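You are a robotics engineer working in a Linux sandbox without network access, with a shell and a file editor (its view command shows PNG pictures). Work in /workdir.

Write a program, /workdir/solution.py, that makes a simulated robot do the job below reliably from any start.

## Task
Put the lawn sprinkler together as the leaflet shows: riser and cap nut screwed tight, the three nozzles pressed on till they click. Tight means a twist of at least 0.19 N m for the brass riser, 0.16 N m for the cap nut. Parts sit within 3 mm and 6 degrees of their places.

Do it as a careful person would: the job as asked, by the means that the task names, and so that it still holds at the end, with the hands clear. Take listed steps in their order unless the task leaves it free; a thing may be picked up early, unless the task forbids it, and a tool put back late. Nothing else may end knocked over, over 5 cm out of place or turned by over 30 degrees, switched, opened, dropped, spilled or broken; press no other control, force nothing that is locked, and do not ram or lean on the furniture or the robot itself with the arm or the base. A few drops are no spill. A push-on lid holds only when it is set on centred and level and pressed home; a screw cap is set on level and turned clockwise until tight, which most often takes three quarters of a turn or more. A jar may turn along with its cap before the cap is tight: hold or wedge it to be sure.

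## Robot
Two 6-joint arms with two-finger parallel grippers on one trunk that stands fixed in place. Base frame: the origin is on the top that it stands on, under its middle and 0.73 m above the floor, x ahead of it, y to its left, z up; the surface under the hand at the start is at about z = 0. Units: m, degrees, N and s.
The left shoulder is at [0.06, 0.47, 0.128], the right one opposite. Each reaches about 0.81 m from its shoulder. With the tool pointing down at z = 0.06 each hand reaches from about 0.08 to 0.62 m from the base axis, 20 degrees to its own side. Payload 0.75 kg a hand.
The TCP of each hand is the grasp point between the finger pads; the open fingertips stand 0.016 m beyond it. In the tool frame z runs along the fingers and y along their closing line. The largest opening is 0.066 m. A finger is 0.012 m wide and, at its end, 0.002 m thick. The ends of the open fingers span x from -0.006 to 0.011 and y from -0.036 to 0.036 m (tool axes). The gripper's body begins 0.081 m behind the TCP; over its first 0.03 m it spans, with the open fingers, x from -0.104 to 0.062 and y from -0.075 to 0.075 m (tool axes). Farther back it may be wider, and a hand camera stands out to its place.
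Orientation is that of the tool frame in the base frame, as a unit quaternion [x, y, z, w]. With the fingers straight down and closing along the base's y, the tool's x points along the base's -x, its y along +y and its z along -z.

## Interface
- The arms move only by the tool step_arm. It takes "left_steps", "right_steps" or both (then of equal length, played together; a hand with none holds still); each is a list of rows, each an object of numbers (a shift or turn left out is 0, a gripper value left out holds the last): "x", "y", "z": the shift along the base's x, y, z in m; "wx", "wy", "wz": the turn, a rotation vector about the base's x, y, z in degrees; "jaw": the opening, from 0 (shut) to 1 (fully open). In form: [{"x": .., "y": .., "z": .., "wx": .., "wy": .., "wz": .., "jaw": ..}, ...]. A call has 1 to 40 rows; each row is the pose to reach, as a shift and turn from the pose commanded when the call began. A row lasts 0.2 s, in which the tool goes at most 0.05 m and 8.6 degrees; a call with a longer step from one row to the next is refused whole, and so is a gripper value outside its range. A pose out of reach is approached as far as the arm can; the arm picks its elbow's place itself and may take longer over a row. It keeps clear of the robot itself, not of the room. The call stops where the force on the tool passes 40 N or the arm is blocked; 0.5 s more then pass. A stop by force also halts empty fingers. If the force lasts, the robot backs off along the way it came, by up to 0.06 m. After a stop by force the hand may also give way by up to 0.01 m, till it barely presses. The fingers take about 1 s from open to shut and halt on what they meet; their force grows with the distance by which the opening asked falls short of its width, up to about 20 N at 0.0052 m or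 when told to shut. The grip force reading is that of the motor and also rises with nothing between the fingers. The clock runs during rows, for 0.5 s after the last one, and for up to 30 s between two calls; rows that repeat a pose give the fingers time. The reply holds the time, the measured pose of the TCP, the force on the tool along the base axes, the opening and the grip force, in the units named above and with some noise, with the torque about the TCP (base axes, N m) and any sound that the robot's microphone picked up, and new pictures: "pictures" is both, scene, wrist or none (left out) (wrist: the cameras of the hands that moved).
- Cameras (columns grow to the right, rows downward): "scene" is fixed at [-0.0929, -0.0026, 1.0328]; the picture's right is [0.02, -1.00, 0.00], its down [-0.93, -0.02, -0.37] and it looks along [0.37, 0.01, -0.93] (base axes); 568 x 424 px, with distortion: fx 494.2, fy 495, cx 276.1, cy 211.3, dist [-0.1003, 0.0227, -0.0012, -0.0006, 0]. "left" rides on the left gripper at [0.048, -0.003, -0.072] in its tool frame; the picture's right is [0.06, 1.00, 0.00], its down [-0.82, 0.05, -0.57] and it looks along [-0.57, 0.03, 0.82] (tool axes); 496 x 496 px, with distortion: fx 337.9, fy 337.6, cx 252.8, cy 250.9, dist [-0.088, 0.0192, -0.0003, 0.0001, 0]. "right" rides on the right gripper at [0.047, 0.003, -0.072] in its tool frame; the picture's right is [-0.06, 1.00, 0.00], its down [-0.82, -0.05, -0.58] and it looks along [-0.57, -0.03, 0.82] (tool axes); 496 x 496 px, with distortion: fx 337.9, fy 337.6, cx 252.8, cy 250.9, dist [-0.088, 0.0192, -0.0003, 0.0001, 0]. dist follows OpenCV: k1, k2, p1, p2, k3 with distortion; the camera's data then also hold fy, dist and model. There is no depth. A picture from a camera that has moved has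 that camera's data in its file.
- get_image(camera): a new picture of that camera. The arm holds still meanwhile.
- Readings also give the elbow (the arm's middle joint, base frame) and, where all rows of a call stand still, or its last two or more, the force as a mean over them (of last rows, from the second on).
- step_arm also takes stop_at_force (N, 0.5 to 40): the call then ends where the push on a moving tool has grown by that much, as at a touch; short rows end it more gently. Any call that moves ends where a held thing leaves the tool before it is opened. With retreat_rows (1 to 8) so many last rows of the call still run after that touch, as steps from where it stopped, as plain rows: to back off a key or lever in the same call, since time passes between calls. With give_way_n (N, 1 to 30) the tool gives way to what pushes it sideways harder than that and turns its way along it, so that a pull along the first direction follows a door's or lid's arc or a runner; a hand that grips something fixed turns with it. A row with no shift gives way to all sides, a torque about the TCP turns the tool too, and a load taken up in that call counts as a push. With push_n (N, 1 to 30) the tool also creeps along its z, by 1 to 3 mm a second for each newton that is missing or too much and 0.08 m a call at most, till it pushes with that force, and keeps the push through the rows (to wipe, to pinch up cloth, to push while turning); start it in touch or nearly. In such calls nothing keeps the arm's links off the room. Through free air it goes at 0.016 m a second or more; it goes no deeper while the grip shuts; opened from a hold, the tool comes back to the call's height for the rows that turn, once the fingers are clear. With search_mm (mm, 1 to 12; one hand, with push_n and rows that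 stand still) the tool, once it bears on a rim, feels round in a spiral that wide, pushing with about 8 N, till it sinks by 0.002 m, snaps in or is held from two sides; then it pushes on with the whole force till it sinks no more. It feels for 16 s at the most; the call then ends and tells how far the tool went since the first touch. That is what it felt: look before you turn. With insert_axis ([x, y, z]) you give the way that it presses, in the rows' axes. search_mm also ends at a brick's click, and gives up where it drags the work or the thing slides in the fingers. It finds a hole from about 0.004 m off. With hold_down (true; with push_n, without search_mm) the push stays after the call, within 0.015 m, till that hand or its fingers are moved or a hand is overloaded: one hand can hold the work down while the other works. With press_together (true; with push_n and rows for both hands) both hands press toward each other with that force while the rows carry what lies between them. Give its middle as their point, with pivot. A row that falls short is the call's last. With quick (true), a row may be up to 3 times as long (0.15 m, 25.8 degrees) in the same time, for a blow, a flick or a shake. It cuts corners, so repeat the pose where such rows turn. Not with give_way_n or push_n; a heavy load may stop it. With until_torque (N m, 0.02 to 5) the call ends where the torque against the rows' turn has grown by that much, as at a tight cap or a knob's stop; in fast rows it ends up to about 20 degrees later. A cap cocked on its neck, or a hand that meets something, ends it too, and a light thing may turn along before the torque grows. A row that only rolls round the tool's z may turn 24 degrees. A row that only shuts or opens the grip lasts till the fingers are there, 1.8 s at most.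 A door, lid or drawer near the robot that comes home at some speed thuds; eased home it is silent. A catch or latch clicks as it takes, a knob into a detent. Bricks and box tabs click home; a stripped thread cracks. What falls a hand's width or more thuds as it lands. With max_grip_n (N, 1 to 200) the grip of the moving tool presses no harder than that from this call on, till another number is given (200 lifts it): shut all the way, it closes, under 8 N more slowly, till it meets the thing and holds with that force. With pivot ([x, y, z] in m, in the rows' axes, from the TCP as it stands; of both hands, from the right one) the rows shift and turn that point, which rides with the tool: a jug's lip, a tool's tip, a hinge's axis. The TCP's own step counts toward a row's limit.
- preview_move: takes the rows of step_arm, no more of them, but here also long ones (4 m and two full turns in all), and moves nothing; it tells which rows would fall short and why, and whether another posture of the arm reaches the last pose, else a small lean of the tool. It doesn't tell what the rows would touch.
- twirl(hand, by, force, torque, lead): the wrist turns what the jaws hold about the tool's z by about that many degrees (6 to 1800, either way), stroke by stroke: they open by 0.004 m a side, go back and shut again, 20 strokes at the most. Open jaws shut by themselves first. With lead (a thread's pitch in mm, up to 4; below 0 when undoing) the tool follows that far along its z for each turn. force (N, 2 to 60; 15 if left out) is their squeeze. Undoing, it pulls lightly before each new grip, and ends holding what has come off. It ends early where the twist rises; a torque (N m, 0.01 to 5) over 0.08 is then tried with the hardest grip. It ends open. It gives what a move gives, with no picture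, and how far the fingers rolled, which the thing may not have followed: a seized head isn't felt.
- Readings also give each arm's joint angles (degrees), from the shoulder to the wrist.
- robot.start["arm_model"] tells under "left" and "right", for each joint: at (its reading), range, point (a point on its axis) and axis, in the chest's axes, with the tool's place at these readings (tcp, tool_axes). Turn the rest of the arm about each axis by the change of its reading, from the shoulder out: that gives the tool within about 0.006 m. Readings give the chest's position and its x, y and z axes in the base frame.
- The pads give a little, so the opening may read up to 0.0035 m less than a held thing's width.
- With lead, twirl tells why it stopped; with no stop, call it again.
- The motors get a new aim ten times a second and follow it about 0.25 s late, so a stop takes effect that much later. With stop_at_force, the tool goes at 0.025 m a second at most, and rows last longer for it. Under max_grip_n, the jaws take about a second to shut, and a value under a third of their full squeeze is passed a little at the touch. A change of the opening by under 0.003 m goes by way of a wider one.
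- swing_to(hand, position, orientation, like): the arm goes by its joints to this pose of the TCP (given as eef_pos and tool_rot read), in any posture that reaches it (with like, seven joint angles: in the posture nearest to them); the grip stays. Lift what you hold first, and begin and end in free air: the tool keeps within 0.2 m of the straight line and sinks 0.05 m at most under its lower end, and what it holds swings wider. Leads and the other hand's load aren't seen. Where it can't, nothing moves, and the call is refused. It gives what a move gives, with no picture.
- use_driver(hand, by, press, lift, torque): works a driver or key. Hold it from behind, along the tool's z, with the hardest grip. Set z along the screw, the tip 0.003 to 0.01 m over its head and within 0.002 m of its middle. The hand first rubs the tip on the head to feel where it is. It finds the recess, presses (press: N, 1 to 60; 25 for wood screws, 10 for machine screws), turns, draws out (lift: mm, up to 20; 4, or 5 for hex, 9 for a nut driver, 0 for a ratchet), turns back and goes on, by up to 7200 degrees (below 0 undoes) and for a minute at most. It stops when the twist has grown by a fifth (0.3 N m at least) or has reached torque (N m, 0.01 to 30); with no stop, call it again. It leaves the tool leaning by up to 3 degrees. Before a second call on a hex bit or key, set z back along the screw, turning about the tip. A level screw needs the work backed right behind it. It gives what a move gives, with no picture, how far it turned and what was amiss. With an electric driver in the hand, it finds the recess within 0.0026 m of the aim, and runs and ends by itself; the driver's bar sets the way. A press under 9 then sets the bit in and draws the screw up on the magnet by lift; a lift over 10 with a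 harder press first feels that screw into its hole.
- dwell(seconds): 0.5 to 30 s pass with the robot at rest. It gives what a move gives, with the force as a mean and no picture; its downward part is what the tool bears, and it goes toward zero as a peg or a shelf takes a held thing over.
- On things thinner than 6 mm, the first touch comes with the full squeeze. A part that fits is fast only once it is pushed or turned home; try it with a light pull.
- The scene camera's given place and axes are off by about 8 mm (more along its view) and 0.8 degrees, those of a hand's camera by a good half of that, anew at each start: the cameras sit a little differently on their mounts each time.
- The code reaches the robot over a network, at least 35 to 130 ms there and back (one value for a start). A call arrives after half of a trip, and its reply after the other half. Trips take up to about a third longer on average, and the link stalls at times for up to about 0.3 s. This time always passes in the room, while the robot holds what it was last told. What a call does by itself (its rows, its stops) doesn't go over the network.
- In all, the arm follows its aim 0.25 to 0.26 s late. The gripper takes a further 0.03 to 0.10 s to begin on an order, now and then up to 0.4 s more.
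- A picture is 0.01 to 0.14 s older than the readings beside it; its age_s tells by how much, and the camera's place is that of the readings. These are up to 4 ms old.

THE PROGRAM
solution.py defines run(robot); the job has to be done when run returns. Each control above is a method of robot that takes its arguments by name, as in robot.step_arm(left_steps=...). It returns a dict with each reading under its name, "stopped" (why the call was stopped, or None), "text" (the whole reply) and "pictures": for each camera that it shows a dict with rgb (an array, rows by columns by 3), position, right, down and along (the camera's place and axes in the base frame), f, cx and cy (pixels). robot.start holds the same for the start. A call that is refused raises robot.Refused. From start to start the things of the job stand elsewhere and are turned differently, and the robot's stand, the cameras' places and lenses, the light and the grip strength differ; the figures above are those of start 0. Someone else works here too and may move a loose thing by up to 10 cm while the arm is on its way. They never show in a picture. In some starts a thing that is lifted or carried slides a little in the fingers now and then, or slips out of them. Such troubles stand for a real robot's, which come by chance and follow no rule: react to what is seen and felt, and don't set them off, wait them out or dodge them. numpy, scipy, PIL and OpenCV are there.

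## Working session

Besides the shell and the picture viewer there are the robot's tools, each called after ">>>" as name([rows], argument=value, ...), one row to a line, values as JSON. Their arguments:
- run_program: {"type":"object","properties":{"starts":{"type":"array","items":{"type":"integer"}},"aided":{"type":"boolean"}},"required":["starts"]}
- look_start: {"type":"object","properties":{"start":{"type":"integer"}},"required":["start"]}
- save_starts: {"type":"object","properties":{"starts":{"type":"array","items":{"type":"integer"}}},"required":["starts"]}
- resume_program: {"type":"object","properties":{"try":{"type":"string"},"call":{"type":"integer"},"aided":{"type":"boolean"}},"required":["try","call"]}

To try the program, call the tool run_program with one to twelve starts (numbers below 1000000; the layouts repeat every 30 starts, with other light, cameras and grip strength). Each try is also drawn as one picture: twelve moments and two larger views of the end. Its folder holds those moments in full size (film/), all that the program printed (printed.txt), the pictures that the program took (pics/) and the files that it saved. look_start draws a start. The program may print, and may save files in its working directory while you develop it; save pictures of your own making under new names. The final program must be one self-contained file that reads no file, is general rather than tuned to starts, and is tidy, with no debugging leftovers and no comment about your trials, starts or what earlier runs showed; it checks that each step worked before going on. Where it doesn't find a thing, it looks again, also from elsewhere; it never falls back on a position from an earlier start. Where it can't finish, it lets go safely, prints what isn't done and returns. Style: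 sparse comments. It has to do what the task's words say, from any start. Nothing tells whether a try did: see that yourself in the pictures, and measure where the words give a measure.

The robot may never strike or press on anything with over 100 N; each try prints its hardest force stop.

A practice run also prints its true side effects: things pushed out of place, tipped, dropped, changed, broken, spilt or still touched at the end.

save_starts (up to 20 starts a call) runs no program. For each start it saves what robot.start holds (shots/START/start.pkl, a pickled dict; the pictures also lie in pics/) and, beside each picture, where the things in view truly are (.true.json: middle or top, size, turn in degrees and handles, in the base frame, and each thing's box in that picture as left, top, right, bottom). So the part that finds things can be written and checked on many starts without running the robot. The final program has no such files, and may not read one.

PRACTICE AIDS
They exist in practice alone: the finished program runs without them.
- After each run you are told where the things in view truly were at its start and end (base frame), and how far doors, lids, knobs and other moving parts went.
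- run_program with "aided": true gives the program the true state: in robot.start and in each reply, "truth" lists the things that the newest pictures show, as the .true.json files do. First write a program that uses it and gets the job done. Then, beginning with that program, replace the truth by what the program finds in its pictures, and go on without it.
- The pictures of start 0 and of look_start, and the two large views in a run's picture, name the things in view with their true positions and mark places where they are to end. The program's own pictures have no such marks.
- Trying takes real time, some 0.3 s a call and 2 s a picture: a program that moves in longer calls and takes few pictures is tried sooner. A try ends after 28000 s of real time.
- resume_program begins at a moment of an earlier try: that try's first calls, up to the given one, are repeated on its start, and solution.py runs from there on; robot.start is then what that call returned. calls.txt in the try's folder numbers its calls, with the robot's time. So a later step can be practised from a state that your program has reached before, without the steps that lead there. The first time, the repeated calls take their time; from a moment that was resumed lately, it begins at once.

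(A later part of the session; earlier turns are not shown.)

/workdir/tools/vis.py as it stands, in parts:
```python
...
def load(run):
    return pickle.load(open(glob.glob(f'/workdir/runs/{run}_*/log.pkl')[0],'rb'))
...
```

```bash
cd /workdir; cat src/50_bench.py src/60_hands.py
```

```text
# ---------------------------------------------------------------- the bench

TIP = 0.016
BACK_OFF = 0.04


class Thing:
    def __init__(self, part, T):
        self.part, self.pose = part, T

    @property
    def middle(self):
        return apply(self.pose, UP * self.part.band.mean())

    def columns(self):
        """Upright cylinders (x, y, radius, top) that enclose it."""
        rings = np.array([[*offset[:2], z, r] for shape, offset in self.part.pieces for r, z in shape.profile if r > 0]
                         + [[*offset[:2] * f, 0.012, 0.016] for _, offset in self.part.pieces[1:] for f in (0.4, 0.7)])
        centres = apply(self.pose, rings[:, :3])
        return np.c_[centres[:, :2], rings[:, 3], centres[:, 2] + rings[:, 3] * norm(self.pose[:2, 2])]


def hand_points(width):
    """Points on the fingers, the gripper's body and the camera, in the tool frame."""
    finger = [[4.5 + side * (5.2 + back * (0.18 if side > 0 else 0.35)), thick * (2 + 0.42 * back), 16 - back]
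              for back in (0, 6, 14, 24, 36, 50, 65, 80) for side in (-1, 0, 1) for thick in (0, 1)]
    body = [[x, y, -81] for x in np.linspace(-104, 62, 7) for y in np.linspace(-75, 75, 6)]
    body += [[x, y, -68] for x in (35, 62) for y in (-20, 20)]
    body += [[x, y, z] for x in (-55, 55) for y in (-45, 45) for z in (-140, -200)]
    return np.vstack([*fingers(np.array(finger) * MM, width), np.array(body) * MM])


class Bench:
    """What stands where: the board with the foot at its middle, what is round the board, and the parts."""

    def __init__(self):
        self.centre = np.array([0.36, 0.0, BOARD])
        self.loose, self.fitted = [], []

    @property
    def things(self):
        return self.loose + self.fitted

    def ground(self, X, margin=0.0):
        return BOARD * (abs(X[..., :2] - self.centre[:2]) < np.array([0.14, 0.35]) + margin).all(-1)

    def furniture(self, X, margin=0.0):
        """Height of the leaflet behind the board, the basket and tins to its right, and the camera's stand."""
        x, y = X[..., 0] - self.centre[0], X[..., 1] - self.centre[1]
        behind = [t.middle[1] - self.centre[1] for t in self.loose if t.middle[0] - self.centre[0] > 0.15]
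        right = max([-0.28] + [v + 0.035 - margin / 2 for v in behind if v < -0.2])
        left = min([0.28] + [v - 0.035 + margin / 2 for v in behind if v > 0.2])
        leaflet = np.clip((x - 0.15 + margin) / 0.36, 0, 0.28) * (y > right - margin) * (y < left + margin)
        basket = (abs(x + 0.04) < 0.12 + margin) * (y < -0.405 + margin) * np.where(y < -0.44, 0.102, 0.088)
        tins = (x > 0.245 - margin) * (y < -0.37 + margin) * np.where(y < -0.47, 0.108, 0.068)
        stand = 1.0 * (np.hypot(X[..., 0] - 0.03, X[..., 1]) < 0.045 + margin)
        return np.max([leaflet, basket, tins, stand], 0)

    def obstacles(self, ignore=()):
        return np.vstack([[0, 0, 0, 0]] + [t.columns() for t in self.things if t not in ignore])

    def clearance(self, X, columns, margin):
        """The least height of these points over whatever is below them or within the margin beside them."""
        low, high = X[:, :2].min(0) - margin, X[:, :2].max(0) + margin
        columns = columns[((columns[:, :2] + columns[:, 2:3] > low) & (columns[:, :2] - columns[:, 2:3] < high)).all(1)]
        over = np.hypot(X[:, :1] - columns[:, 0], X[:, 1:2] - columns[:, 1]) < columns[:, 2] + margin
        tops = np.maximum((over * columns[:, 3]).max(1, initial=0), self.furniture(X, margin))
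        return (X[:, 2] - np.maximum(np.where(tops > 0, tops + margin / 2, 0), self.ground(X, margin))).min()

    def cost(self, arm, poses, points, columns):
        """How awkward it is for the hand to pass through these poses; infinite if it cannot."""
        joints = [arm.solve(T, 2) for T in poses]
        if any(q is None for q in joints) or np.ptp(joints, axis=0).max() > 45:
            return np.inf
        X = np.vstack([apply(T, points) for T in poses])
        if self.clearance(X, columns, 0.003) < 0.0008:
            return np.inf
        tight = sum(self.clearance(X, columns, margin) < 0.0008 for margin in (0.007, 0.014))
        q = np.array(joints)
        return 2 * tight + (max(0, 45 - q[:, 2].min()) / 16) ** 2 + (q[0, 3] / 45) ** 2 + (q[0, 5] / 120) ** 2

    def free_spots(self, radius, ignore):
        """Level places with room for a part, each with the distance to what stands nearest."""
        columns, around = self.obstacles(ignore), np.array([rot(z=angle)[:, 0] for angle in range(0, 360, 30)])
        for x in np.arange(0.15, 0.47, 0.02):
            for y in np.arange(-0.32, 0.4, 0.03):
                ring = [x, y, 0] + around * (radius + 0.02)
                room = (np.hypot(columns[:, 0] - x, columns[:, 1] - y) - columns[:, 2]).min() - radius
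                if room > 0.025 and np.ptp(self.ground(ring)) == 0 and not self.furniture(ring, 0.03).any():
                    yield np.array([x, y, self.ground(ring)[0]]), room

    def route(self, arm, goal, points, floor):
        """Joint waypoints to the goal that keep these points clear of everything, and over the floor between."""
        def lifted(q, height):
            T = arm.tool(q)
            inward = unit((arm.base - T[:3, 3]) * [1, 1, 0])
            for pull in np.arange(0, 0.2, 0.01):
                higher = arm.solve(pose(inward * pull) @ raised(T, max(0, height - apply(T, points)[:, 2].min())))
                if higher is not None:
                    higher[5] = q[5] + wrap(higher[5] - q[5])
                    return higher
            return q

        def room(a, b):
            count = int(max(norm(jacobian(a)[:3] @ (b - a)) / 0.012, abs(b - a).max() / 6)) + 2
            return min(min(self.clearance(apply(arm.tool(q), points), columns, 0.01), arm.elbow_room + 0.025 - arm.elbow_out(q))
                       for q in np.linspace(a, b, count))

        columns, options = self.obstacles(), []
        near = norm(arm.tool(goal)[:3, 3] - arm.tool()[:3, 3]) < 0.03 and abs(goal - arm.q).max() < 25
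        for height in [0.0] * int(near) + [floor + extra for extra in (0, 0.02, 0.045, 0.075, 0.11, 0.15)]:
            way = [arm.q, lifted(arm.q, height), lifted(goal, height), goal]
            middle = lifted((way[1] + way[2]) / 2, height)
            way = [*way[:2], middle, *way[2:]]
            ends = min(room(*way[:2]) - min(room(arm.q, arm.q), 0), room(*way[3:]) - min(room(goal, goal), 0)) + 0.012
            options.append((min(room(*way[1:3]), room(*way[2:4]), ends), way))
            if options[-1][0] >= 0.011:
                break
        way = max(options, key=lambda option: option[0])[1]
        return [b for a, b in zip(way, way[1:]) if abs(b - a).max() > 0.01] or [goal]


def grip_frame(part, lean, centred=False):
    """The tool's pose in the part's frame. With lean above 0 the fingers point away from the hand's camera."""
    (low, high), cosine, sine = part.band, np.cos(np.radians(lean)), abs(np.sin(np.radians(lean)))
    steep = abs(lean) > 30
    depth = max((high - low) / 2 * max(abs(cosine), 0.8), 0.0045 if steep else 0.0055)
    level = min(low + depth * cosine + 0.0052 * sine, high - 0.0025) if cosine > 0 else (low + high) / 2
    return pose(UP * level, rot(y=-lean) @ DOWN) @ pose([0 if centred else -0.0045 if steep else -0.0035, 0, depth - TIP])


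def backed(T, distance=BACK_OFF):
    return T @ pose(UP * -distance)


def spun(T, angle):
    return T @ pose(R=rot(z=angle))


def opening(part):
    return min(part.width + 0.016, JAW)


# ---------------------------------------------------------------- handling

SPINS = range(-180, 180, 15)
SIGHT_LINE = unit(np.array([-0.33, 0, 0.94]))


class Hands:
    """Moves the two arms about the bench, one at a time, and picks parts up and puts them down.

    load: the part in the active hand. hold: its pose in that hand's tool frame.
    """

    def __init__(self, robot):
        self.arms = [Arm(robot, side) for side in SHOULDER]
        self.bench = Bench()
        self.out = list(self.arms)
        self.load = self.hold = None

    def travel(self, arm, goal, width=None):
        for other in self.arms:
            if other is not arm:
                self.park(other)
        q = arm.solve(goal, -4)
        if q is None:
            raise Failure('a pose is out of reach')
        self.out = [arm]
        self.follow(arm, q, width)

    def follow(self, arm, q, width):
        if not arm.synchronised:
            arm.synchronise()
        points = hand_points(max(arm.width, width or 0))
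        if self.load:
            points = np.vstack([points, apply(self.hold, self.load.points[::3])])
        if arm.play(self.bench.route(arm, q, points, 0.06 if self.load else 0.11), width):
            raise Failure('the arm was ' + arm.reply['stopped'])

    def park(self, arm):
        if arm in self.out:
            self.follow(arm, arm.solve(pose(SHOULDER[arm.side] + [0.24, 0, 0.14], DOWN), -15), JAW)
            self.out.remove(arm)

    def viewpoint(self, arm, point, distance, spin=0, least_lean=0):
        """A clear tool pose from which the camera sees the point ahead of the fingertips, or None."""
        heading, columns = bearing(point - arm.base), self.bench.obstacles()
        for lean in range(least_lean, 50, 5):
            R = leaning(-lean, heading) @ rot(z=spin) @ DOWN
            T = pose(point - R @ (arm.mount[:3, 3] + SIGHT_LINE * distance), R)
            if arm.solve(T, 4) is not None and self.bench.clearance(apply(T, hand_points(JAW)), columns, 0.015) > 0.012:
                return T
        return None

    def look_at(self, arm, point, distance, spin=0, least_lean=0):
        T = self.viewpoint(arm, point, distance, spin, least_lean)
        if T is None:
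            return None
        self.travel(arm, T, JAW)
        return arm.look()

    def pick_costs(self, arm, thing, grip):
        """How awkward it is to take the thing with this grip, for each spin about the thing's axis."""
        points, columns = hand_points(opening(thing.part)), self.bench.obstacles([thing])
        lowest = apply(thing.pose, thing.part.points)[:, 2].min()
        resting = raised(thing.pose, np.clip(BOARD * (lowest > BOARD / 2) - lowest, -0.005, 0.005))
        costs = np.full(len(SPINS), np.inf)
        for i, spin in enumerate(SPINS):
            T = spun(resting, spin) @ grip
            if tilt(-T[:3, 2]) < 62 and abs(T[2, 1]) < 0.45:
                poses = [T, backed(T, 0.02), backed(T), raised(T, 0.03)]
                costs[i] = self.bench.cost(arm, poses, points, columns) + 6 * abs(T[2, 1])
        return costs

    def holds(self, arm):
        return abs(arm.width - self.load.width + 0.0015) < 0.0035

    def inspect(self, arm, view):
        """Measures how the load sits in the fingers; it may have slid or swivelled between the pads."""
        if not self.holds(arm):
            raise Failure(f'the {self.load.name} is not in the fingers')
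        pinch, axis = apply(self.hold, UP * self.load.band.mean()), self.hold[:3, 2]
        square, fits = pose(R=turning(axis, axis * [1, 0, 1])) @ pose(-pinch) @ self.hold, []
        near = [(0, 0, 0), (6, 0, 0), (-6, 0, 0), (13, 0, 0), (-13, 0, 0), (0, 0, 4), (0, 0, -3), (8, 0, 4), (-8, 0, 4),
                (0, 4, 0), (0, -4, 0)]
        far = [(swivel, x, z) for swivel in range(-90, 91, 15) for x, z in ((0, 0), (0, 6), (5, 3), (-5, 3))]
        for changes in (near, far):
            for swivel, x, z in changes:
                guess = view.tool @ pose(pinch * [1, 0, 1] + [x * MM, 0, z * MM], rot(y=swivel)) @ square
                share, T = fit([view], self.load, guess, (1.5, 0.4, 1, 0.5, 3, 0.5 if self.load.round else 2),
                               fine=(10, 6, 4, 2.5, 2), axes=view.tool[:3, :3], held=True)
                fits.append((share + 0.04 * (not fits) - abs(swivel) / 600, T))
            share, T = best(fits)
            if share > 0.5:
                break
        self.note('held', view, self.load, T, share, view.tool @ self.hold)
        self.hold = inv(view.tool) @ T
        return T

    def measure(self, thing, view):
        """Brings the thing's pose up to date from close by. Forgets the thing if it is no longer there."""
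        lean = 0.5 if tilt(thing.pose[:3, 2]) < 3 else 3
        doubt = (6, 6, 1.5, lean, lean, 3 if lean > 1 or not thing.part.round else 0.5)
        share, T = best(fit([view], thing.part, thing.pose, doubt, rough, fine)
                        for rough, fine in (((), (8, 5, 3, 2)), ((), (22, 14, 8, 5, 3, 2)), ((30, 15, 8), (8, 5, 3, 2))))
        self.note('loose', view, thing.part, T, share, thing.pose)
        if share < 0.4:
            self.bench.loose.remove(thing)
            raise Failure(f'the {thing.part.name} is not where it was')
        thing.pose = T

    def take(self, arm, thing, grip):
        self.travel(arm, backed(thing.pose @ grip), opening(thing.part))
        for _ in range(2):
            before = thing.middle
            self.measure(thing, arm.look())
            goal = thing.pose @ grip
            if norm(thing.middle - before) < 0.008:
                break
            self.travel(arm, backed(goal))
        self.bench.loose.remove(thing)
        arm.approach(goal, UP * TIP, -goal[:3, 2], side=1.0, tries=2)
        self.log('at grasp', arm.miss(goal, UP * TIP) * [1e3, 1e3, 1e3, 1, 1, 1])
        self.load, self.hold = thing.part, inv(arm.tool()) @ thing.pose
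        arm.grip(0)
        self.log('gripped', arm.width, arm.reply[arm.side + '_grip_force'])
        if not self.holds(arm):
            raise Failure(f'the fingers missed the {thing.part.name}')

    def rise(self, arm, height, way=UP, **options):
        """Lifts the hand by this much, or as far as the arm reaches."""
        T = arm.tool()
        for part in (1, 0.8, 0.6, 0.4, 0.2):
            goal = pose(way * height * part) @ T
            if arm.solve(goal) is not None:
                return arm.line(goal, **options)
        return None

    def release(self, arm, clear=0.04):
        part, self.load = self.load, None
        arm.grip(opening(part))
        self.rise(arm, clear, -arm.tool()[:3, 2])
```

```bash
cd /workdir; cat src/70_survey.py; cat dev/hooks.py dev/build.sh; cat dev/exp12.py
```

```text
# ---------------------------------------------------------------- finding things

STATIONS = [[(0.42, 0.13), (0.45, 0.36), (0.2, 0.28), (0.17, 0.05)],
            [(0.5, 0.0), (0.52, 0.3), (0.33, 0.42), (0.3, 0.15), (0.08, 0.15), (0.15, 0.45), (0.45, 0.6)]]


class Survey(Hands):
    """Calibrates the arms on the sprinkler's foot and finds the loose parts."""

    @property
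    def foot(self):
        return self.bench.fitted[0].pose[:3, 3]

    def seek_foot(self, view, expected=None):
        """The best fit of the foot anywhere in this view, with the arm not yet calibrated."""
        points = [point for point, size, _ in view.blobs('green') if 0.09 < size < 0.25]
        points += [] if expected is None else [expected]
        return best([(0.0, None)] + [fit([view], FOOT, pose([*point[:2], BOARD]), (30, 30, 30, 6, 6, 1),
                                         (60, 40, 20, 10), (8, 5, 3, 2, 2)) for point in points])

    def find_foot(self):
        for x, y in [(0.35, 0.0), *STATIONS[0], *STATIONS[1]]:
            for arm in self.arms:
                view = self.look_at(arm, np.array([x, y * np.sign(arm.base[1]), 0]), 0.36)
                share, T = self.seek_foot(view) if view else (0, None)
                if share > 0.4:
                    return np.array([*T[:2, 3], BOARD])
        raise Failure('the foot was not found')

    def set_bench(self, foot):
        self.bench.centre = foot
        self.bench.fitted = [Thing(FOOT, pose(foot)), Thing(CONNECTOR, pose(foot + [0.072, 0, 0.012], rot(y=90)))]
        for arm in self.arms:
            arm.elbow_room = max(0.04, 0.175 + foot[1] * np.sign(arm.base[1]))

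    def prepare(self):
        ring = np.array([rot(z=angle)[:, 0] for angle in range(30, 331, 5)]) * 0.105
        for _ in range(3):
            foot, sightings, tips, misfit = self.find_foot(), [], {}, np.inf
            for arm in self.arms:
                self.set_bench(foot)
                views, greys = [], []
                for spin, lean, distance in ((0, 30, 0.27), (-85, 0, 0.25), (0, 0, 0.25), (85, 0, 0.25)):
                    view = self.look_at(arm, foot + UP * 0.015, distance, spin, lean)
                    share, T = self.seek_foot(view, foot) if view else (0, None)
                    if share > 0.4:
                        self.note('cal', view, FOOT, T, share, pose(foot))
                        views.append(view)
                        sightings.append((arm, view.q, inv(view.camera) @ T))
                        board = apply(T, ring)
                        greys.append(sample(view.log, view.pixels(board[view.shows(board)])[None])[0])
                if len(views) < 2:
                    break
                grey = np.nanmedian(np.vstack(greys), 0)
                arm.cast, tips[arm] = grey - grey.mean(), find_fingers(views)
                foot, misfit = calibrate(self.arms, sightings, tips, foot)
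                self.log('calibrated', foot * 1e3, misfit, arm.errors * np.r_[[1] * 6, [1e3] * 3, 1, 1, 1, [1e3] * 3])
            if len(tips) == 2 and misfit < 8:
                return self.set_bench(foot)
        raise Failure('the arms could not be calibrated')

    def sight(self, view):
        """Measures where the foot stands now, and moves all that is fitted on it along."""
        if self.load:
            view.hidden = view.hidden | view.silhouette(self.load, view.tool @ self.hold, 6)
        unmasked = view.hidden
        for thing in self.bench.fitted[2:]:
            if thing.part is not SCREEN:
                view.hidden = view.hidden | view.silhouette(thing.part, thing.pose, 5)
        level = pose([*self.foot[:2], BOARD])
        share, T = fit([view], FOOT, level, (3, 3, 1, 0.15, 0.15, 1), (12,), (6, 3, 2, 2))
        if share < 0.45:
            rough = self.seek_foot(view, self.foot)[1]
            if rough is not None:
                level = pose([*rough[:2, 3], BOARD])
                share, T = best([(share, T), fit([view], FOOT, level, (8, 8, 1, 0.15, 0.15, 1), (24, 12), (6, 3, 2, 2))])
        self.note('foot', view, FOOT, T, share, pose(self.foot))
        view.hidden = unmasked
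        if share < 0.25:
            raise Failure('the foot is not where it was')
        shift = pose(T[:3, 3] - self.foot)
        for thing in self.bench.fitted:
            thing.pose = shift @ thing.pose

    def stereo(self, arm, point, distance, turn):
        """Two tool poses that show the point from different sides, or None."""
        options = []
        for spin, lean in ((-60, 0), (60, 0), (0, 0), (0, 25), (-110, 0), (110, 0), (-60, 20), (60, 20))[::-1 if turn else 1]:
            T = self.viewpoint(arm, point, distance, spin, lean)
            if T is not None:
                ray = (T @ arm.mount)[:3, 3] - point
                between = point + ray * np.linspace(0.1, 1, 12)[:, None]
                options.append((T, ray, (between[:, 2] < self.bench.furniture(between, 0.006)).any()))
        pairs = [(min(tilt(a[1], b[1]), 30) - 15 * (int(a[2]) + int(b[2])), (a[0], b[0]))
                 for i, a in enumerate(options) for b in options[i + 1:] if tilt(a[1], b[1]) > 12]
        return best(pairs)[1] if pairs else None

    def examine(self, arm, point, kinds, turn=0):
        """Looks closely at a place, and notes the thing that lies there if it is of one of these kinds."""
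        poses = self.stereo(arm, point, 0.26 if ROTOR in kinds[:1] else 0.19, turn)
        if poses is None:
            return None
        views = []
        for T in sorted(poses, key=lambda T: abs(arm.solve(T) - arm.q).max()):
            self.travel(arm, T, JAW)
            views.append(arm.look())
        for part in kinds:
            score, T = recognise(views, part, point, self.bench.things)
            self.note('examined', views[-1], part, T, score)
            thing = Thing(part, T)
            if score > 1.15 and all(norm(thing.middle - other.middle) > 0.014 for other in self.bench.things):
                self.bench.loose.append(thing)
                return thing
        return None

    def candidates(self, views, kinds):
        """Places where these views may show one of these kinds, the likeliest first: (belief, point, kinds)."""
        found = []
        for view in views:
            for colour in {part.colour for part in kinds}:
                for point, size, outline in view.blobs(colour, self.bench.things):
                    long, short = sorted(cv2.minAreaRect(outline)[1], reverse=True)
                    likeness = {part: 1 - abs(np.log(size / part.width / 1.05)) / 0.55 for part in kinds if part.colour == colour}
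                    if (max(likeness.values()) > 0 and long < 2.6 * short and -0.05 < point[0] < self.bench.centre[0] + 0.28
                            and norm(point - view.eye) < 0.6 and self.bench.furniture(point, -0.012) < 0.07):
                        found.append((point, likeness))
        groups = []
        for point, likeness in sorted(found, key=lambda item: -max(item[1].values())):
            group = next((g for g in groups if norm(g[1] - point) < 0.025 and g[2][0] in likeness), None)
            if group:
                group[0] += max(likeness.values()) / 2
            else:
                order = sorted((part for part in likeness if likeness[part] > -0.3), key=lambda part: -likeness[part])
                groups.append([max(likeness.values()), point, order])
        return sorted(groups, key=lambda group: -group[0])

    def missing(self, wanted):
        left = list(wanted)
        for thing in self.bench.loose:
            if thing.part in left:
                left.remove(thing.part)
        return left

    def scan(self, arm, points, wanted, turn):
        """Looks at these points from above, then closely at whatever might be a missing part."""
        views = [self.look_at(arm, point, 0.36, 50 * turn) or self.look_at(arm, point, 0.3) for point in points]
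        views, tried = [view for view in views if view], []
        for _ in range(12):
            options = [(point, kinds) for _, point, kinds in self.candidates(views, set(self.missing(wanted)))
                       if norm(point - arm.base) < 0.68 and all(norm(point - other) > 0.02 for other in tried)]
            if not options:
                return
            tried.append(options[0][0])
            self.examine(arm, *options[0], turn)

    def survey(self, wanted, hint=None):
        """Searches the bench till the wanted parts are all known, or all of it has been seen from two sides."""
        rounds = [(arm, [np.array([x, y * np.sign(arm.base[1]), 0]) for x, y in stations], turn)
                  for turn, stations in enumerate(STATIONS) for arm in self.arms[::-1]]
        if hint is not None:
            rounds.insert(0, (min(self.arms, key=lambda arm: norm(arm.base - hint) - 0.1 * (arm in self.out)), [hint], 0))
        for arm, points, turn in rounds:
            if self.missing(wanted):
                self.scan(arm, points, wanted, turn)




# ================= dev only =================
import pickle, sys, os, time
np.set_printoptions(precision=2, suppress=True, linewidth=200)
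LOG = []; OUT = open('out.txt', 'w'); NOTES = []


class Rec:
    def __init__(s, robot):
        s.r = robot; s.start = robot.start; s.Refused = robot.Refused; LOG.append(('start', None, robot.start)); s.truth = {}
        s.keep(robot.start)
    def keep(s, rep):
        for name in {t['name'] for t in rep.get('truth') or []}:
            s.truth[name] = [t for t in rep['truth'] if t['name'] == name]
    def __getattr__(s, name):
        def f(**kw):
            rep = getattr(s.r, name)(**kw); LOG.append((name, kw, rep)); s.keep(rep)
            t = rep.get('text', '')
            extra = [l for l in t.split('\n') if l and not l.startswith(('time_s', 'left_', 'right_', 'chest', 'left joints', 'right joints', 'truth', 'taken'))]
            if extra and 'pictures' not in kw: log('   text:', ' | '.join(extra)[:600])
            return rep
        return f


def log(*a):
    print(f'[{len(LOG) - 1}]', *[round(x, 4) if isinstance(x, float) else x for x in a], file=OUT, flush=True)


def _note(self, tag, view, part, T, share, guess=None):
    d = difference(T, guess) * [1e3, 1e3, 1e3, 1, 1, 1] if guess is not None else ''
    log(tag, part.name, 'share %.2f' % share, 'pos', T[:3, 3] * 1e3, 'tilt %.1f' % tilt(T[:3, 2]), 'moved', d)
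    sc = 3; im = np.clip((view.rgb[:, :, ::-1] / 255.) ** 0.7 * 255, 0, 255).astype(np.uint8)
    im = cv2.resize(im, None, fx=sc, fy=sc, interpolation=cv2.INTER_CUBIC)
    eye = apply(inv(T), view.eye); X, t, o = part.edges(eye, norm(eye) / 338 * 4); uv = view.pixels(apply(T, X))
    for q, k in zip(uv, o): cv2.circle(im, tuple(np.round(((q + .5) * sc - .5) * 16).astype(int)), 22, (0, 255, 0) if k else (255, 0, 255), -1, cv2.LINE_AA, 4)
    uv = np.clip(uv, 0, 495); c = (uv.min(0) + uv.max(0)) / 2; r = np.ptp(uv, axis=0).max() / 2 + 22
    im = cv2.resize(cv2.getRectSubPix(im, (int(r * 2 * sc),) * 2, tuple(c * sc)), (260, 260), interpolation=cv2.INTER_AREA)
    cv2.putText(im, f'{len(LOG) - 1} {tag} {share:.2f}', (3, 13), 0, 0.45, (0, 255, 255), 1); NOTES.append(im)


def _trace(self, goal, tip, way):
    e = self.miss(goal, tip); u = rot(z=-self.q[0]); left = -e[:3] @ way
    log('   step left %.1f' % (left * 1e3), 'side', (u @ (e[:3] + left * way))[:2] * 1e3, 'turn', u @ e[3:])


Arm.trace = _trace
Hands.note = _note
Hands.log = staticmethod(log)
PARTS = {p.name: p for p in (FOOT, SCREEN, RISER, BUSH, ROTOR, NUT, NOZZLE)}
TRUE = {FOOT: 'sprinkler foot', SCREEN: 'grit screen', RISER: 'brass riser', BUSH: 'bearing bush', ROTOR: 'three-arm rotor', NUT: 'cap nut', NOZZLE: 'arm nozzle'}


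def checkpoint(job, tag):
    st = dict(arms=[(a.errors, a.sag, a.command) for a in job.arms], out=[a.side for a in job.out], centre=job.bench.centre,
              loose=[(t.part.name, t.pose) for t in job.bench.loose], fitted=[(t.part.name, t.pose) for t in job.bench.fitted],
              load=job.load and (job.load.part.name, job.load.pose), hold=job.hold, extra=getattr(job, 'extra', None))
    pickle.dump(st, open(f'state_{tag}.pkl', 'wb')); log('CHECKPOINT', tag)


def restore(job, path):
    st = pickle.load(open(path, 'rb'))
    for a, (e, l, c) in zip(job.arms, st['arms']): a.calibrate(e); a.sag = l; a.command = c
    job.out = [a for a in job.arms if a.side in st['out']]; job.bench.centre = st['centre']
    job.bench.loose = [Thing(PARTS[n], T) for n, T in st['loose']]; job.bench.fitted = [Thing(PARTS[n], T) for n, T in st['fitted']]
    job.load = st['load'] and Thing(PARTS[st['load'][0]], st['load'][1]); job.hold = st['hold']; job.extra = st['extra']


def _finish():
    pickle.dump(LOG, open('log.pkl', 'wb'))
    ims = list(NOTES)
    if ims:
        while len(ims) % 7: ims.append(ims[0] * 0)
        cv2.imwrite('notes.png', np.vstack([np.hstack(ims[i:i + 7]) for i in range(0, len(ims), 7)]))


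_inner_run = run


def run(robot):
    import threading, signal, traceback
    def late(*a): raise KeyboardInterrupt('watchdog')
    try:
        signal.signal(signal.SIGALRM, late); signal.alarm(int(LIMIT))
    except Exception as e:
        print('no alarm', e)
    def kill():
        threading.Event().wait(LIMIT + 45); sys.stdout.flush(); os._exit(3)
    threading.Thread(target=kill, daemon=True).start()
    t0 = time.time()
    try:
        _inner_run(Rec(robot))
    except BaseException:
        log(traceback.format_exc()); print(traceback.format_exc()[-700:])
    finally:
        print('calls', len(LOG), 'real %.0f' % (time.time() - t0), 'cpu %.0f' % time.process_time()); _finish()
#!/bin/bash
cd /workdir; cat src/[1-6]*.py "$@" dev/hooks.py > solution.py; python3 -m py_compile solution.py
def run(robot):
    job = Job(robot); job.robot = robot; job.setup(robot); checkpoint(job, 'setup')
    for t in job.bench.loose: t.arm = min(job.arms, key=lambda a: norm(a.base - t.middle) - .08 * (a.side == 'right'))
    for t in sorted(job.bench.loose, key=lambda t: (t.arm.side == 'left', t.middle[1])):
        for spin in (-60, 60):
            v = job.look_at(t.arm, t.pose[:3, 3] + UP * t.part.height / 3, .14 + max(t.part.height, np.ptp(t.part.points[:, 0]) * .6), spin)
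            log('close', t.part.name, t.pose[:3, 3], spin, v is not None)

LIMIT = 600
```

```bash
cd /workdir; cat dev/aided.py dev/exp10.py dev/exp11.py; cat dev/exp9.py dev/mock.py dev/data.py dev/offline.py dev/common.py; cat /tmp/r.py; ls runs | tail -30
```

```text
class Job(Hands):
    def measure(self, thing, view):
        T, share = fit([view], thing.part, thing.pose, (6, 6, 1, .5, .5, 10), fine=(22, 14, 8, 5, 3, 2))
        self.note('loose', view, thing.part, T, share, thing.pose); thing.pose = T

    def foot(self, view):
        f = self.bench.fitted[0]
        if self.load: view.hidden = view.hidden | view.cover([apply(view.tool @ self.hold, c) for c in self.load.part.clouds], 6)
        T, share = fit([view], FOOT, f.pose, (3, 3, 1, .15, .15, 1), (12,), (6, 3, 2, 2))
        self.note('foot', view, FOOT, T, share, f.pose)
        return T

    def setup(self, robot):
        f = np.array(robot.truth['grey work board'][0]['centre']); f[2] = BOARD
        self.bench.centre = f; self.bench.fitted = [Thing(FOOT, pose(f))]
        S, tips = [], {}; self.survey = []
        for arm in self.arms: arm.synchronise(); show(arm, 'sync')
        for arm in sorted(self.arms, key=lambda a: -norm(a.base - f)):
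            V = []
            for spin, lean, d in ((0, 30, .27), (-85, 0, .25), (0, 0, .25), (85, 0, .25)):
                v = self.look_at(arm, f + UP * .015, d, spin, lean)
                if v is None: log('no view', spin); continue
                T, s = fit([v], FOOT, pose(f), (30, 30, 30, 6, 6, 1), (60, 40, 20, 10), (8, 5, 3, 2, 2)); self.note('cal', v, FOOT, T, s, pose(f))
                S.append((arm, v.q, inv(v.camera) @ T)); V.append(v)
            tips[arm] = find_fingers(V)
            f2, mis = calibrate(self.arms, S, tips, f); log('cal', f2 * 1e3, mis, arm.errors * np.r_[[1] * 6, [1e3] * 3, 1, 1, 1, [1e3] * 3])
            for x, y in ((0.45, .12), (0.42, .36), (0.2, .3), (0.18, .1)):
                self.look_at(arm, np.array([x, y * np.sign(arm.base[1]), 0]), 0.36); show(arm, 'view')
        self.shift = f2 - f
        self.bench.centre = f2; self.bench.fitted = [Thing(FOOT, pose(f2))]
        seen = {}
        for n, kw, rep in LOG:
            for t in rep.get('truth') or []: seen[t['name'], tuple(np.round(np.array(t['centre'][:2]) * 70))] = t
        for part in (SCREEN, RISER, BUSH, ROTOR, NUT, NOZZLE):
            for (n, _), t in seen.items():
                if n == TRUE[part]:
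                    p = np.r_[t['centre'][:2], t['foot_top_z'][0]] + self.shift
                    if part is ROTOR:
                        p += rot(z=t['yaw'] - 44) @ [-.003, -.0155, 0]
                    if not any(o.part is part and norm(o.pose[:3, 3] - p) < .01 for o in self.bench.loose):
                        self.bench.loose.append(Thing(part, pose(p, rot(z=t['yaw'] - 44 + 26.4)))); log(n, t)

    def tell(self, *parts):
        log('   TRUE', [(t['name'], t['centre'], t['foot_top_z'], t['yaw'], t['tilt']) for p in parts for t in self.robot.truth.get(TRUE[p], []) if norm(np.array(t['centre'][:2]) - self.bench.centre[:2]) < .12])

    def sight(self, view):
        F = self.foot(view); shift = (F[:3, 3] - self.bench.fitted[0].pose[:3, 3]) * [1, 1, 0]
        for t in self.bench.fitted: t.pose = pose(shift) @ t.pose
        return self.bench.fitted[0].pose[:3, 3]

    def spigot(self, view, k):
        rotor = [t for t in self.bench.fitted if t.part is ROTOR][0]
        if self.load: view.hidden = view.hidden | view.cover([apply(view.tool @ self.hold, self.load.part.points)], 3)
        T, share = fit([view], ROTOR, rotor.pose, (.5, .5, .5, .3, .3, 4), fine=(16, 10, 6, 4, 2.5, 2)); self.note('rotor', view, ROTOR, T, share, rotor.pose)
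        rotor.pose = T; guess = T @ pose(SPIGOTS[k])
        T, share = fit([view], SPIGOT, guess, (1, 1, .3, .3, .3, 1), fine=(6, 4, 2.5, 2)); self.note('spigot', view, SPIGOT, T, share, guess)
        return T[:3, 3]

    def fetch(self, part, place, entry, leans=(0, 10, 20, 30), thing=None):
        best = []
        for thing in [t for t in self.bench.loose if t.part is part]:
          for arm in self.arms:
            for lean in leans:
                grip = grip_frame(part, lean, len(leans) == 1)
                c2, s2 = self.best_put(arm, part, place, grip, entry + .02, self.bench.fitted)
                if c2 < np.inf:
                    c1, s1 = self.best_pick(arm, thing, grip); best.append((c1 + c2 + lean / 10, arm.side, lean, s1, s2, arm, grip, thing))
        best.sort(key=lambda b: b[0]); log(part.name, [b[:5] for b in best[:3]])
        cost, _, lean, s1, s2, arm, grip, thing = best[0]
        if cost == np.inf: raise Failure('no plan')
        self.take(arm, thing, grip, s1)
        self.travel(arm, raised(spun(place, s2 - s1), entry + .035) @ inv(self.hold))
        return arm

    def seat(self, arm, target, entry, need):
        part = self.load.part; point = None
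        for attempt in range(4):
            view = arm.look(); T = self.inspect(arm, view); point = target(view)
            arm.approach(upright(T, point + UP * (entry + .018)) @ inv(self.hold), self.hold[:3, 3], side=2.5, tries=1)
            view = arm.look(); T = self.inspect(arm, view); point = target(view)
            goal, tip = upright(T, point) @ inv(self.hold), self.hold[:3, 3]
            arm.approach(raised(goal, entry + .005), tip, side=.6)
            arm.sink(goal, tip); show(arm, 'sunk')
            view = arm.look(); T = self.inspect(arm, view); self.tell(part, FOOT)
            log('   SEAT', (T[:3, 3] - point) * 1e3, 'tilt', tilt(T[:3, 2]))
            if T[2, 3] - point[2] < need and tilt(T[:3, 2]) < 4: return
            arm.line(raised(arm.tool(), point[2] + entry + .03 - T[2, 3]))
        raise Failure('not seated')

def pull(arm):
    aim, z = arm.aim, arm.tool()[2, 3]
    arm.line(raised(arm.tool(), .006), touching=True); show(arm, 'pull')
    rise = arm.tool()[2, 3] - z
    return rise

def relax(arm):
    arm.steer([arm.q + arm.sag])

def run(robot):
    job = Job(robot); job.robot = robot; restore(job, '/workdir/runs/017_start7/state_nut_over.pkl'); arm = job.arms[1]
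    z = .1075
    job.load = None; arm.synchronise(); job.arms[0].synchronise()
    job.bench.loose.append(Thing(NUT, pose([.284, -.189, .012])))
    arm = job.fetch(NUT, raised(job.bench.fitted[0].pose, z), .1106 - z, (0,))
    arm.line(raised(arm.tool(), -.008)); log('free pull', pull(arm))
    job.seat(arm, lambda v: job.sight(v) + UP * z, .1106 - z, .0035)
    log('rise', pull(arm)); relax(arm); show(arm, 'relaxed')
    truth(robot, arm, 'cap nut', 'sprinkler foot')
    checkpoint(job, 'nut_on')
    for stroke in range(8):
        aim = arm.aim
        st = arm.roll(135 - aim[5], 4, until_torque=.1); show(arm, 'rolled')
        truth(robot, arm, 'cap nut', 'sprinkler foot')
        if st:
            aim[5] = arm.q[5] + arm.sag[5] + .3; arm.steer([aim])
            for k in range(8):
                t = arm.twist(); show(arm, 'twist %.3f' % t)
                if t > .27: break
                arm.roll(1.5)
            truth(robot, arm, 'cap nut', 'sprinkler foot')
            if t > .27: break
        log('twist', arm.twist())
        arm.grip(.042); arm.roll(-135 - arm.aim[5], 22); show(arm, 'back'); arm.grip(0); show(arm, 'grip')
    relax(arm)
    nut = job.release(arm, .04); job.bench.fitted.append(nut); truth(robot, arm, 'cap nut', 'sprinkler foot', 'three-arm rotor')
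    checkpoint(job, 'nut_tight')

LIMIT = 500
def relax(arm):
    arm.steer([arm.q + arm.sag])

def run(robot):
    job = Job(robot); job.robot = robot; restore(job, '/workdir/runs/019_start7/state_nut_tight.pkl'); arm = job.arms[1]
    arm.synchronise()
    v = arm.look(); job.tell(NUT, FOOT); p = job.sight(v)
    nut = job.bench.fitted[-1]; nut.pose = upright(nut.pose, p + UP * .1)
    T, s = fit([v], NUT, nut.pose, (1, 1, 2, .3, .3, 1), fine=(10, 6, 4, 2)); job.note('fitted', v, NUT, T, s, nut.pose)
    goal = upright(nut.pose, p + UP * .1) @ grip_frame(NUT, 0, True); goal = spun(goal, -bearing((inv(arm.tool()) @ goal)[:3, 0]) )
    goal = pose(goal[:3, 3] + UP * .001, upright(arm.tool() @ pose(R=DOWN), p)[:3, :3] @ DOWN)
    arm.approach(goal, UP * TIP); arm.grip(0); show(arm, 'grip')
    for stroke in range(4):
        aim = arm.aim
        st = arm.roll(135 - aim[5], 5, until_torque=.1); show(arm, 'rolled')
        truth(robot, arm, 'cap nut', 'sprinkler foot', 'three-arm rotor')
        if st:
            aim[5] = arm.q[5] + arm.sag[5] + .3; arm.steer([aim])
            for k in range(8):
                t = arm.twist(); show(arm, 'twist %.3f' % t)
                if t > .29: break
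                arm.roll(1.5)
            truth(robot, arm, 'cap nut', 'sprinkler foot', 'three-arm rotor')
            if t > .29: break
        arm.grip(.042); arm.roll(-135 - arm.aim[5], 22); arm.grip(0); show(arm, 'grip')
    relax(arm); arm.grip(.046); arm.line(backed(arm.tool(), .05))
    checkpoint(job, 'nut_tight')
    v = arm.look(); job.sight(v); job.spigot(v, 0)
    rotor = [t for t in job.bench.fitted if t.part is ROTOR][0]
    for k in sorted(range(3), key=lambda k: norm(apply(rotor.pose, SPIGOTS[k]) - arm.base)):
        place = pose(apply(rotor.pose, SPIGOTS[k]) + UP * .0127)
        arm = job.fetch(NOZZLE, place, .0093)
        checkpoint(job, 'nozzle_over%d' % k)
        job.seat(arm, lambda v: job.spigot(v, k) + UP * .0127, .0093, .0075)
        goal, tip = arm.tool(), job.hold[:3, 3]
        for push in range(7):
            n = len(LOG)
            st = arm.steer([arm.aim + np.linalg.solve(jacobian(arm.q, tip), [0, 0, -.003, 0, 0, 0])]); show(arm, 'push')
            if st or 'click' in arm.reply['text']: break
        log({k: v for k, v in arm.reply.items() if not k.startswith(('left', 'right', 'chest', 'text', 'truth'))})
        v = arm.look(); job.tell(NOZZLE, ROTOR, FOOT); job.inspect(arm, v)
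        relax(arm); t = job.release(arm, .04); job.bench.fitted.append(t); v = arm.look(); job.tell(NOZZLE, ROTOR, FOOT)
        checkpoint(job, 'nozzle%d' % k)

LIMIT = 600
def run(robot):
    job = Job(robot); job.robot = robot; restore(job, '/workdir/runs/016_start7/state_grip0.pkl'); arm = job.arms[1]
    arm.command = spun(arm.command, -arm.lag[5] + 1.9)
    log('twist', arm.twist()); arm.roll(-1.9)
    riser = job.release(arm, .07); F = job.bench.fitted[0].pose; riser.pose = raised(F, .0316); job.bench.fitted.append(riser)
    v = arm.look(); job.sight(v); T, s = fit([v], RISER, riser.pose, (1, 1, 3, .3, .3, 1), fine=(10, 6, 4, 2)); job.note('fitted', v, RISER, T, s, riser.pose); job.tell(RISER, FOOT)
    checkpoint(job, 'riser')
    for part, z, need in ((BUSH, .0616, .02), (ROTOR, .0737, .02)):
        entry = .1106 - z
        arm = job.fetch(part, raised(job.bench.fitted[0].pose, z), entry)
        job.seat(arm, lambda v: job.sight(v) + UP * z, entry, need)
        t = job.release(arm, .06); job.bench.fitted.append(t); v = arm.look(); job.sight(v); job.tell(part, FOOT)
        t.pose = upright(t.pose, job.bench.fitted[0].pose[:3, 3] + UP * z)
        T, s = fit([v], part, t.pose, (1, 1, 3, .3, .3, 5), fine=(10, 6, 4, 2)); job.note('fitted', v, part, T, s, t.pose)
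        checkpoint(job, part.name[-4:])
    z = .105
    arm = job.fetch(NUT, raised(job.bench.fitted[0].pose, z), .1106 - z, (0,))
    checkpoint(job, 'nut_over')
    job.seat(arm, lambda v: job.sight(v) + UP * z, .1106 - z, .0045)
    checkpoint(job, 'nut_on')

LIMIT = 700
import sys, pickle, json, os, numpy as np
os.makedirs('/tmp/mock',exist_ok=True); os.chdir('/tmp/mock')
src=open('/workdir/solution.py').read()
class Mock:
    class Refused(Exception): pass
    def __init__(s,n,g):
        s.g=g; s.start=pickle.load(open(f'/workdir/shots/{n}/start.pkl','rb')); s.start['truth']=sum([json.load(open(f'/workdir/shots/{n}/pics/000_{c}.true.json'))['things'] for c in('scene','left','right')],[])
        s.cur=dict(s.start); s.n=0; s.t=0; s.q={h:g['read_joints'](h,s.start) for h in('left','right')}; s.c={h:g['chain'](q)[0] for h,q in s.q.items()}
    def step_arm(s,**kw):
        from scipy.spatial.transform import Rotation as Rot
        g=s.g; s.n+=1; s.cur=dict(s.cur,stopped=None,text='')
        for h in('left','right'):
            rows=kw.get(h+'_steps')
            if not rows: continue
            assert len(rows)<=40; s.t+=.5+.2*len(rows); T0=s.c[h]; q=s.q[h]
            for r in rows:
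                T=g['pose'](T0[:3,3]+[r.get(k,0) for k in 'xyz'],g['rot'](*[r.get(k,0) for k in('wx','wy','wz')])@T0[:3,:3])
                d=g['difference'](T,s.c[h]); assert np.linalg.norm(d[:3])<.05 and np.linalg.norm(d[3:])<(24 if np.linalg.norm(d[:3])<1e-6 else 8.6),d; s.c[h]=T
                c=g['joints_for'](T); q=np.clip(q,c-g['friction'](c),c+g['friction'](c))
                if 'jaw' in r: s.cur[h+'_grip_width']=r['jaw']*.066 if r['jaw']>0 else s.cur[h+'_grip_width']-.017
            s.q[h]=q; T=g['chain'](q)[0]; s.cur[h+'_eef_pos']=list(T[:3,3]+g['SHOULDER'][h]); s.cur[h+'_tool_rot']=list(Rot.from_matrix(T[:3,:3]).as_quat())
            s.cur[h+'_joint angles']=list(np.insert(q*([-1,1,1,-1,1,-1] if h=='left' else 1),2,0))
        return s.cur
    def __getattr__(s,k): return lambda **kw: s.cur
for n in sys.argv[1:]:
    g={}; exec(compile(src,'/workdir/solution.py','exec'),g)
    real=g['fit']
    g['fit']=lambda views,part,guess,*a,**k:(real(views,part,guess,*a,**k),(guess,.9))[1]
    g['find_fingers']=lambda V:np.linalg.inv(V[0].arm.mount)[:3,3]
    m=Mock(int(n),g); g['run'](m); print('MOCK',n,m.n,'calls',m.t,'s')
exec(open('/workdir/dev/offline.py').read())
NAMES={'grit screen':SCREEN,'brass riser':RISER,'bearing bush':BUSH,'three-arm rotor':ROTOR,'cap nut':NUT,'arm nozzle':NOZZLE}
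def dataset(run,st):
    """survey views, close-up pairs, truth, shift"""
    L=loadrun(run,st); S=pickle.load(open(f'/workdir/runs/{run}_start{st}/state_setup.pkl','rb')); View.grids.clear(); arms,V=replay_views(L)
    for a,e in zip(arms.values(),S['arms']): a.calibrate(e[0])
    for v in V: v.update()
    board=[t for t in L[0][2]['truth'] if t['name']=='grey work board'][0]['centre']; shift=(S['centre']-board)*[1,1,0]
    lines=[l for l in open(f'/workdir/runs/{run}_start{st}/out.txt') if ' close ' in l and 'True' in l]
    close=V[len(V)-len(lines):]; pairs={}
    for l,v in zip(lines,close):
        name=l.split('close ')[1].split(' [')[0]; p=l.split('[')[2].split(']')[0]; pairs.setdefault((name,p),[]).append(v)
    out=[]
    for (name,p),vs in pairs.items():
        part={q.name:q for q in NAMES.values()}[name]; p=np.array(p.split(),float)
        ts=[t for t in vs[-1].truth if NAMES.get(t['name']) is part]
        if ts: out.append((part,vs,min(ts,key=lambda t:norm(np.array(t['centre'][:2])-p[:2]))))
    return dict(V=V[:len(V)-len(lines)],close=out,shift=shift,centre=S['centre'],L=L,arms=arms)
GOOD=(300,301,302,303,305,311,313,323)
import pickle,glob,sys,os,json,time
import numpy as np
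np.set_printoptions(precision=4, suppress=True, linewidth=170)
for f in sorted(glob.glob('/workdir/src/*.py')): exec(compile(open(f).read(),f,'exec'))
def loadrun(run,start): return pickle.load(open(glob.glob(f'/workdir/runs/{run}_start{start}/log.pkl')[0],'rb'))
class Fake:
    def __init__(s,start): s.start=start
def replay_views(L,arms=None):
    arms=arms or {h:Arm(Fake(L[0][2]),h) for h in SHOULDER}; out=[]
    for n,kw,r in L[1:]:
        if 'left_eef_pos' in r:
            for h,a in arms.items(): a.q=read_joints(h,r); a.width=r[h+'_grip_width']
        for c,p in (r.get('pictures') or {}).items():
            if c in arms: v=View(arms[c],p); v.truth=r.get('truth'); out.append(v)
    return arms,out
def grid(ims,cols,f='/workdir/view/a.png'):
    ims=list(ims)
    while len(ims)%cols: ims.append(ims[0]*0)
    cv2.imwrite(f,np.vstack([np.hstack(ims[i:i+cols]) for i in range(0,len(ims),cols)]))
def bgr(v): return np.clip((v.rgb[:,:,::-1]/255.)**0.7*255,0,255).astype(np.uint8)
def draw(v,items,sc=2,crop=None,text=None):
    im=cv2.resize(bgr(v),None,fx=sc,fy=sc,interpolation=cv2.INTER_CUBIC); U=[]
    for part,T in items:
        eye=apply(inv(T),v.eye); X,t,o=part.edges(eye,norm(eye)/338*4); uv=v.pixels(apply(T,X)); U.append(uv)
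        for q,k in zip(uv,o): cv2.circle(im,tuple(np.round(((q+.5)*sc-.5)*16).astype(int)),16,(0,255,0) if k else (255,0,255),-1,cv2.LINE_AA,4)
    if crop:
        uv=np.clip(U[0],0,495); c=(uv.min(0)+uv.max(0))/2; r=np.ptp(uv,axis=0).max()/2+14
        im=cv2.resize(cv2.getRectSubPix(im,(int(r*2*sc),int(r*2*sc)),tuple(c*sc)),(crop,crop),interpolation=cv2.INTER_AREA)
    if text: cv2.putText(im,text,(3,13),0,0.42,(0,255,255),1)
    return im
def show(arm, tag):
    r = arm.reply; s = arm.side
    log(tag, 'tcp', arm.tool()[:3, 3] * 1e3, 'q6 %.1f' % arm.q[5], 'F', r[s + '_ft_force'], 'Tz %.3f' % (np.array(r[s + '_ft_torque']) @ arm.tool()[:3, 2]), 'w %.1f' % (arm.width * 1e3), 'lag', arm.lag, 'sag', arm.sag, 't', r['time_s'], r['stopped'] or '')

def truth(robot, arm, *names):
    v = arm.look()
    log('   TRUE', [(t['name'], t['centre'], t['foot_top_z'], t['yaw'], t['tilt']) for n in names for t in robot.truth.get(n, [])])
    return v

exec(open('/workdir/dev/data.py').read())
ims=[]; np.set_printoptions(precision=1)
def balance(D):
    c=D['centre']; ring=np.array([rot(z=a)[:,0] for a in range(30,331,5)])*.105+c
    for s,a in D['arms'].items():
        g=np.nanmedian(np.vstack([sample(v.log,v.pixels(ring[v.shows(ring)])[None])[0] for v in D['V'] if v.arm is a and v.shows(ring).sum()>20]),0); a.cast=g-g.mean()
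for st in GOOD:
    D=dataset('021',st); balance(D); out=[]
    for part,vs,t in D['close']:
        if len(vs)<2: continue
        p=np.array(t['centre'])+D['shift']; p[2]=.02; t0=time.time()
        s,T=recognise(vs,part,p+[.005,-.004,0],[])
        if T is None: out.append(f'{part.name} NONE'); continue
        P=apply(T,part.points); c=(P.min(0)+P.max(0))/2
        wrong=max([recognise(vs,o,p,[])[0] for o in (RISER,NUT,ROTOR) if o is not part and part.colour=='gold'],default=0)
        out.append(f"{part.name[-5:]} {s:.2f}{'/%.2f'%wrong if wrong else ''} t{tilt(T[:3,2]):.0f}({t['tilt']}) dz{(P[:,2].min()-t['foot_top_z'][0])*1e3:.1f}")
        if t['tilt'] or s<1.4 or tilt(T[:3,2])>1: ims.append(draw(vs[0],[(part,T)],2,190,out[-1]))
    print(st,' | '.join(out),'%.1fs'%(time.time()-t0))
grid(ims,7)
008_start2
008_start7
008_start9
009_start16
009_start7
010_start0
010_start7
011_start7
012_start7
013_start7
014_start18
014_start7
015_start7
016_start7
017_start7
018_start7
019_start7
020_start7
021_start300
021_start301
021_start302
021_start303
021_start304
021_start305
021_start308
021_start310
021_start311
021_start313
021_start314
021_start323
```

View /workdir/start0/pics/000_scene.png

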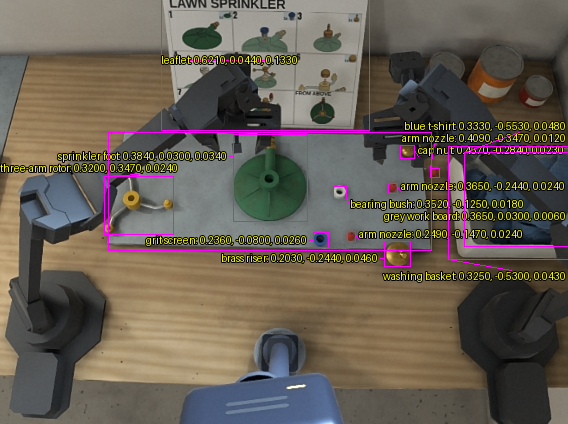

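```bash
cd /workdir; ls runs/021_start300 runs/021_start300/pics | head -30; ls shots/0 shots/0/pics; python3 - <<'E'
import json,glob
for st in range(30):
    th={}
    for c in ('scene','left','right'):
        for t in json.load(open(f'/workdir/shots/{st}/pics/000_{c}.true.json'))['things']:
            th[(t['name'],tuple(round(x,2) for x in t['centre'][:2]))]=t
    if st==0:
        for t in th.values(): print(t)
E
```

```text
runs/021_start300:
calls.txt
film
film.png
log.pkl
notes.png
out.txt
pics
printed.txt
solution.py
state_setup.pkl

runs/021_start300/pics:
000_left.json
000_left.png
000_right.json
000_right.png
000_scene.json
000_scene.png
006_right.json
006_right.png
009_right.json
009_right.png
011_right.json
011_right.png
014_right.json
014_right.png
017_right.json
017_right.png
019_right.json
shots/0:
pics
start.pkl

shots/0/pics:
000_left.json
000_left.png
000_left.true.json
000_right.json
000_right.png
000_right.true.json
000_scene.json
000_scene.png
000_scene.true.json
{'name': 'grit screen', 'centre': [0.236, -0.08, 0.026], 'size': [0.029, 0.028, 0.027], 'yaw': 121.0, 'tilt': 0, 'foot_top_z': [0.012, 0.039], 'box': [388, -9, 428, 23]}
{'name': 'bearing bush', 'centre': [0.352, -0.125, 0.018], 'size': [0.028, 0.027, 0.012], 'yaw': 152.0, 'tilt': 0, 'foot_top_z': [0.012, 0.024], 'box': [315, 113, 344, 143]}
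{'name': 'three-arm rotor', 'centre': [0.32, 0.347, 0.024], 'size': [0.154, 0.151, 0.025], 'yaw': 44.0, 'tilt': 0, 'foot_top_z': [0.012, 0.037]}
{'name': 'brass riser', 'centre': [0.203, -0.244, 0.046], 'size': [0.051, 0.051, 0.079], 'yaw': -98.0, 'tilt': 20, 'foot_top_z': [-0.001, 0.093], 'box': [198, -12, 232, -6]}
{'name': 'cap nut', 'centre': [0.457, -0.284, 0.023], 'size': [0.03, 0.03, 0.022], 'yaw': 177.0, 'tilt': 0, 'foot_top_z': [0.012, 0.035], 'box': [172, 193, 198, 220]}
{'name': 'arm nozzle', 'centre': [0.365, -0.244, 0.024], 'size': [0.018, 0.018, 0.024], 'yaw': 70.0, 'tilt': 0, 'foot_top_z': [0.012, 0.036], 'box': [206, 124, 225, 145]}
{'name': 'arm nozzle', 'centre': [0.409, -0.347, 0.012], 'size': [0.018, 0.018, 0.024], 'yaw': -146.0, 'tilt': 0, 'foot_top_z': [0.0, 0.024], 'box': [122, 154, 141, 173]}
{'name': 'arm nozzle', 'centre': [0.249, -0.147, 0.024], 'size': [0.018, 0.018, 0.024], 'yaw': -169.0, 'tilt': 0, 'foot_top_z': [0.012, 0.036], 'box': [312, 0, 335, 25]}
{'name': 'sprinkler foot', 'centre': [0.384, 0.03, 0.034], 'size': [0.164, 0.202, 0.044], 'yaw': -90.0, 'tilt': 0, 'foot_top_z': [0.012, 0.056], 'box': [387, 64, 516, 205]}
{'name': 'grey work board', 'centre': [0.365, 0.03, 0.006], 'size': [0.7, 0.28, 0.012], 'yaw': -90.0, 'tilt': 0, 'foot_top_z': [0.0, 0.012], 'box': [125, -10, 516, 245]}
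{'name': 'leaflet', 'centre': [0.621, 0.044, 0.133], 'size': [0.42, 0.193, 0.265], 'yaw': -91.0, 'tilt': 0, 'foot_top_z': [0.0, 0.265], 'box': [265, 246, 516, 514]}
{'name': 'washing basket', 'centre': [0.325, -0.53, 0.043], 'size': [0.3, 0.23, 0.085], 'yaw': -90.0, 'tilt': 0, 'foot_top_z': [0.0, 0.085], 'box': [-10, -9, 114, 219]}
{'name': 'blue t-shirt', 'centre': [0.333, -0.553, 0.048], 'corners': [[0.249, -0.452, 0.006], [0.27, -0.628, 0.065], [0.424, -0.624, 0.007], [0.398, -0.405, 0.011]], 'top_z': 0.148, 'own_corners': [[0.427, -0.544, 0.008], [0.323, -0.572, 0.006], [0.414, -0.424, 0.016], [0.402, -0.612, 0.005]], 'lies_open': 0.12, 'neck': [0.223, -0.52, 0.009], 'box': [-9, 59, 68, 174]}
```

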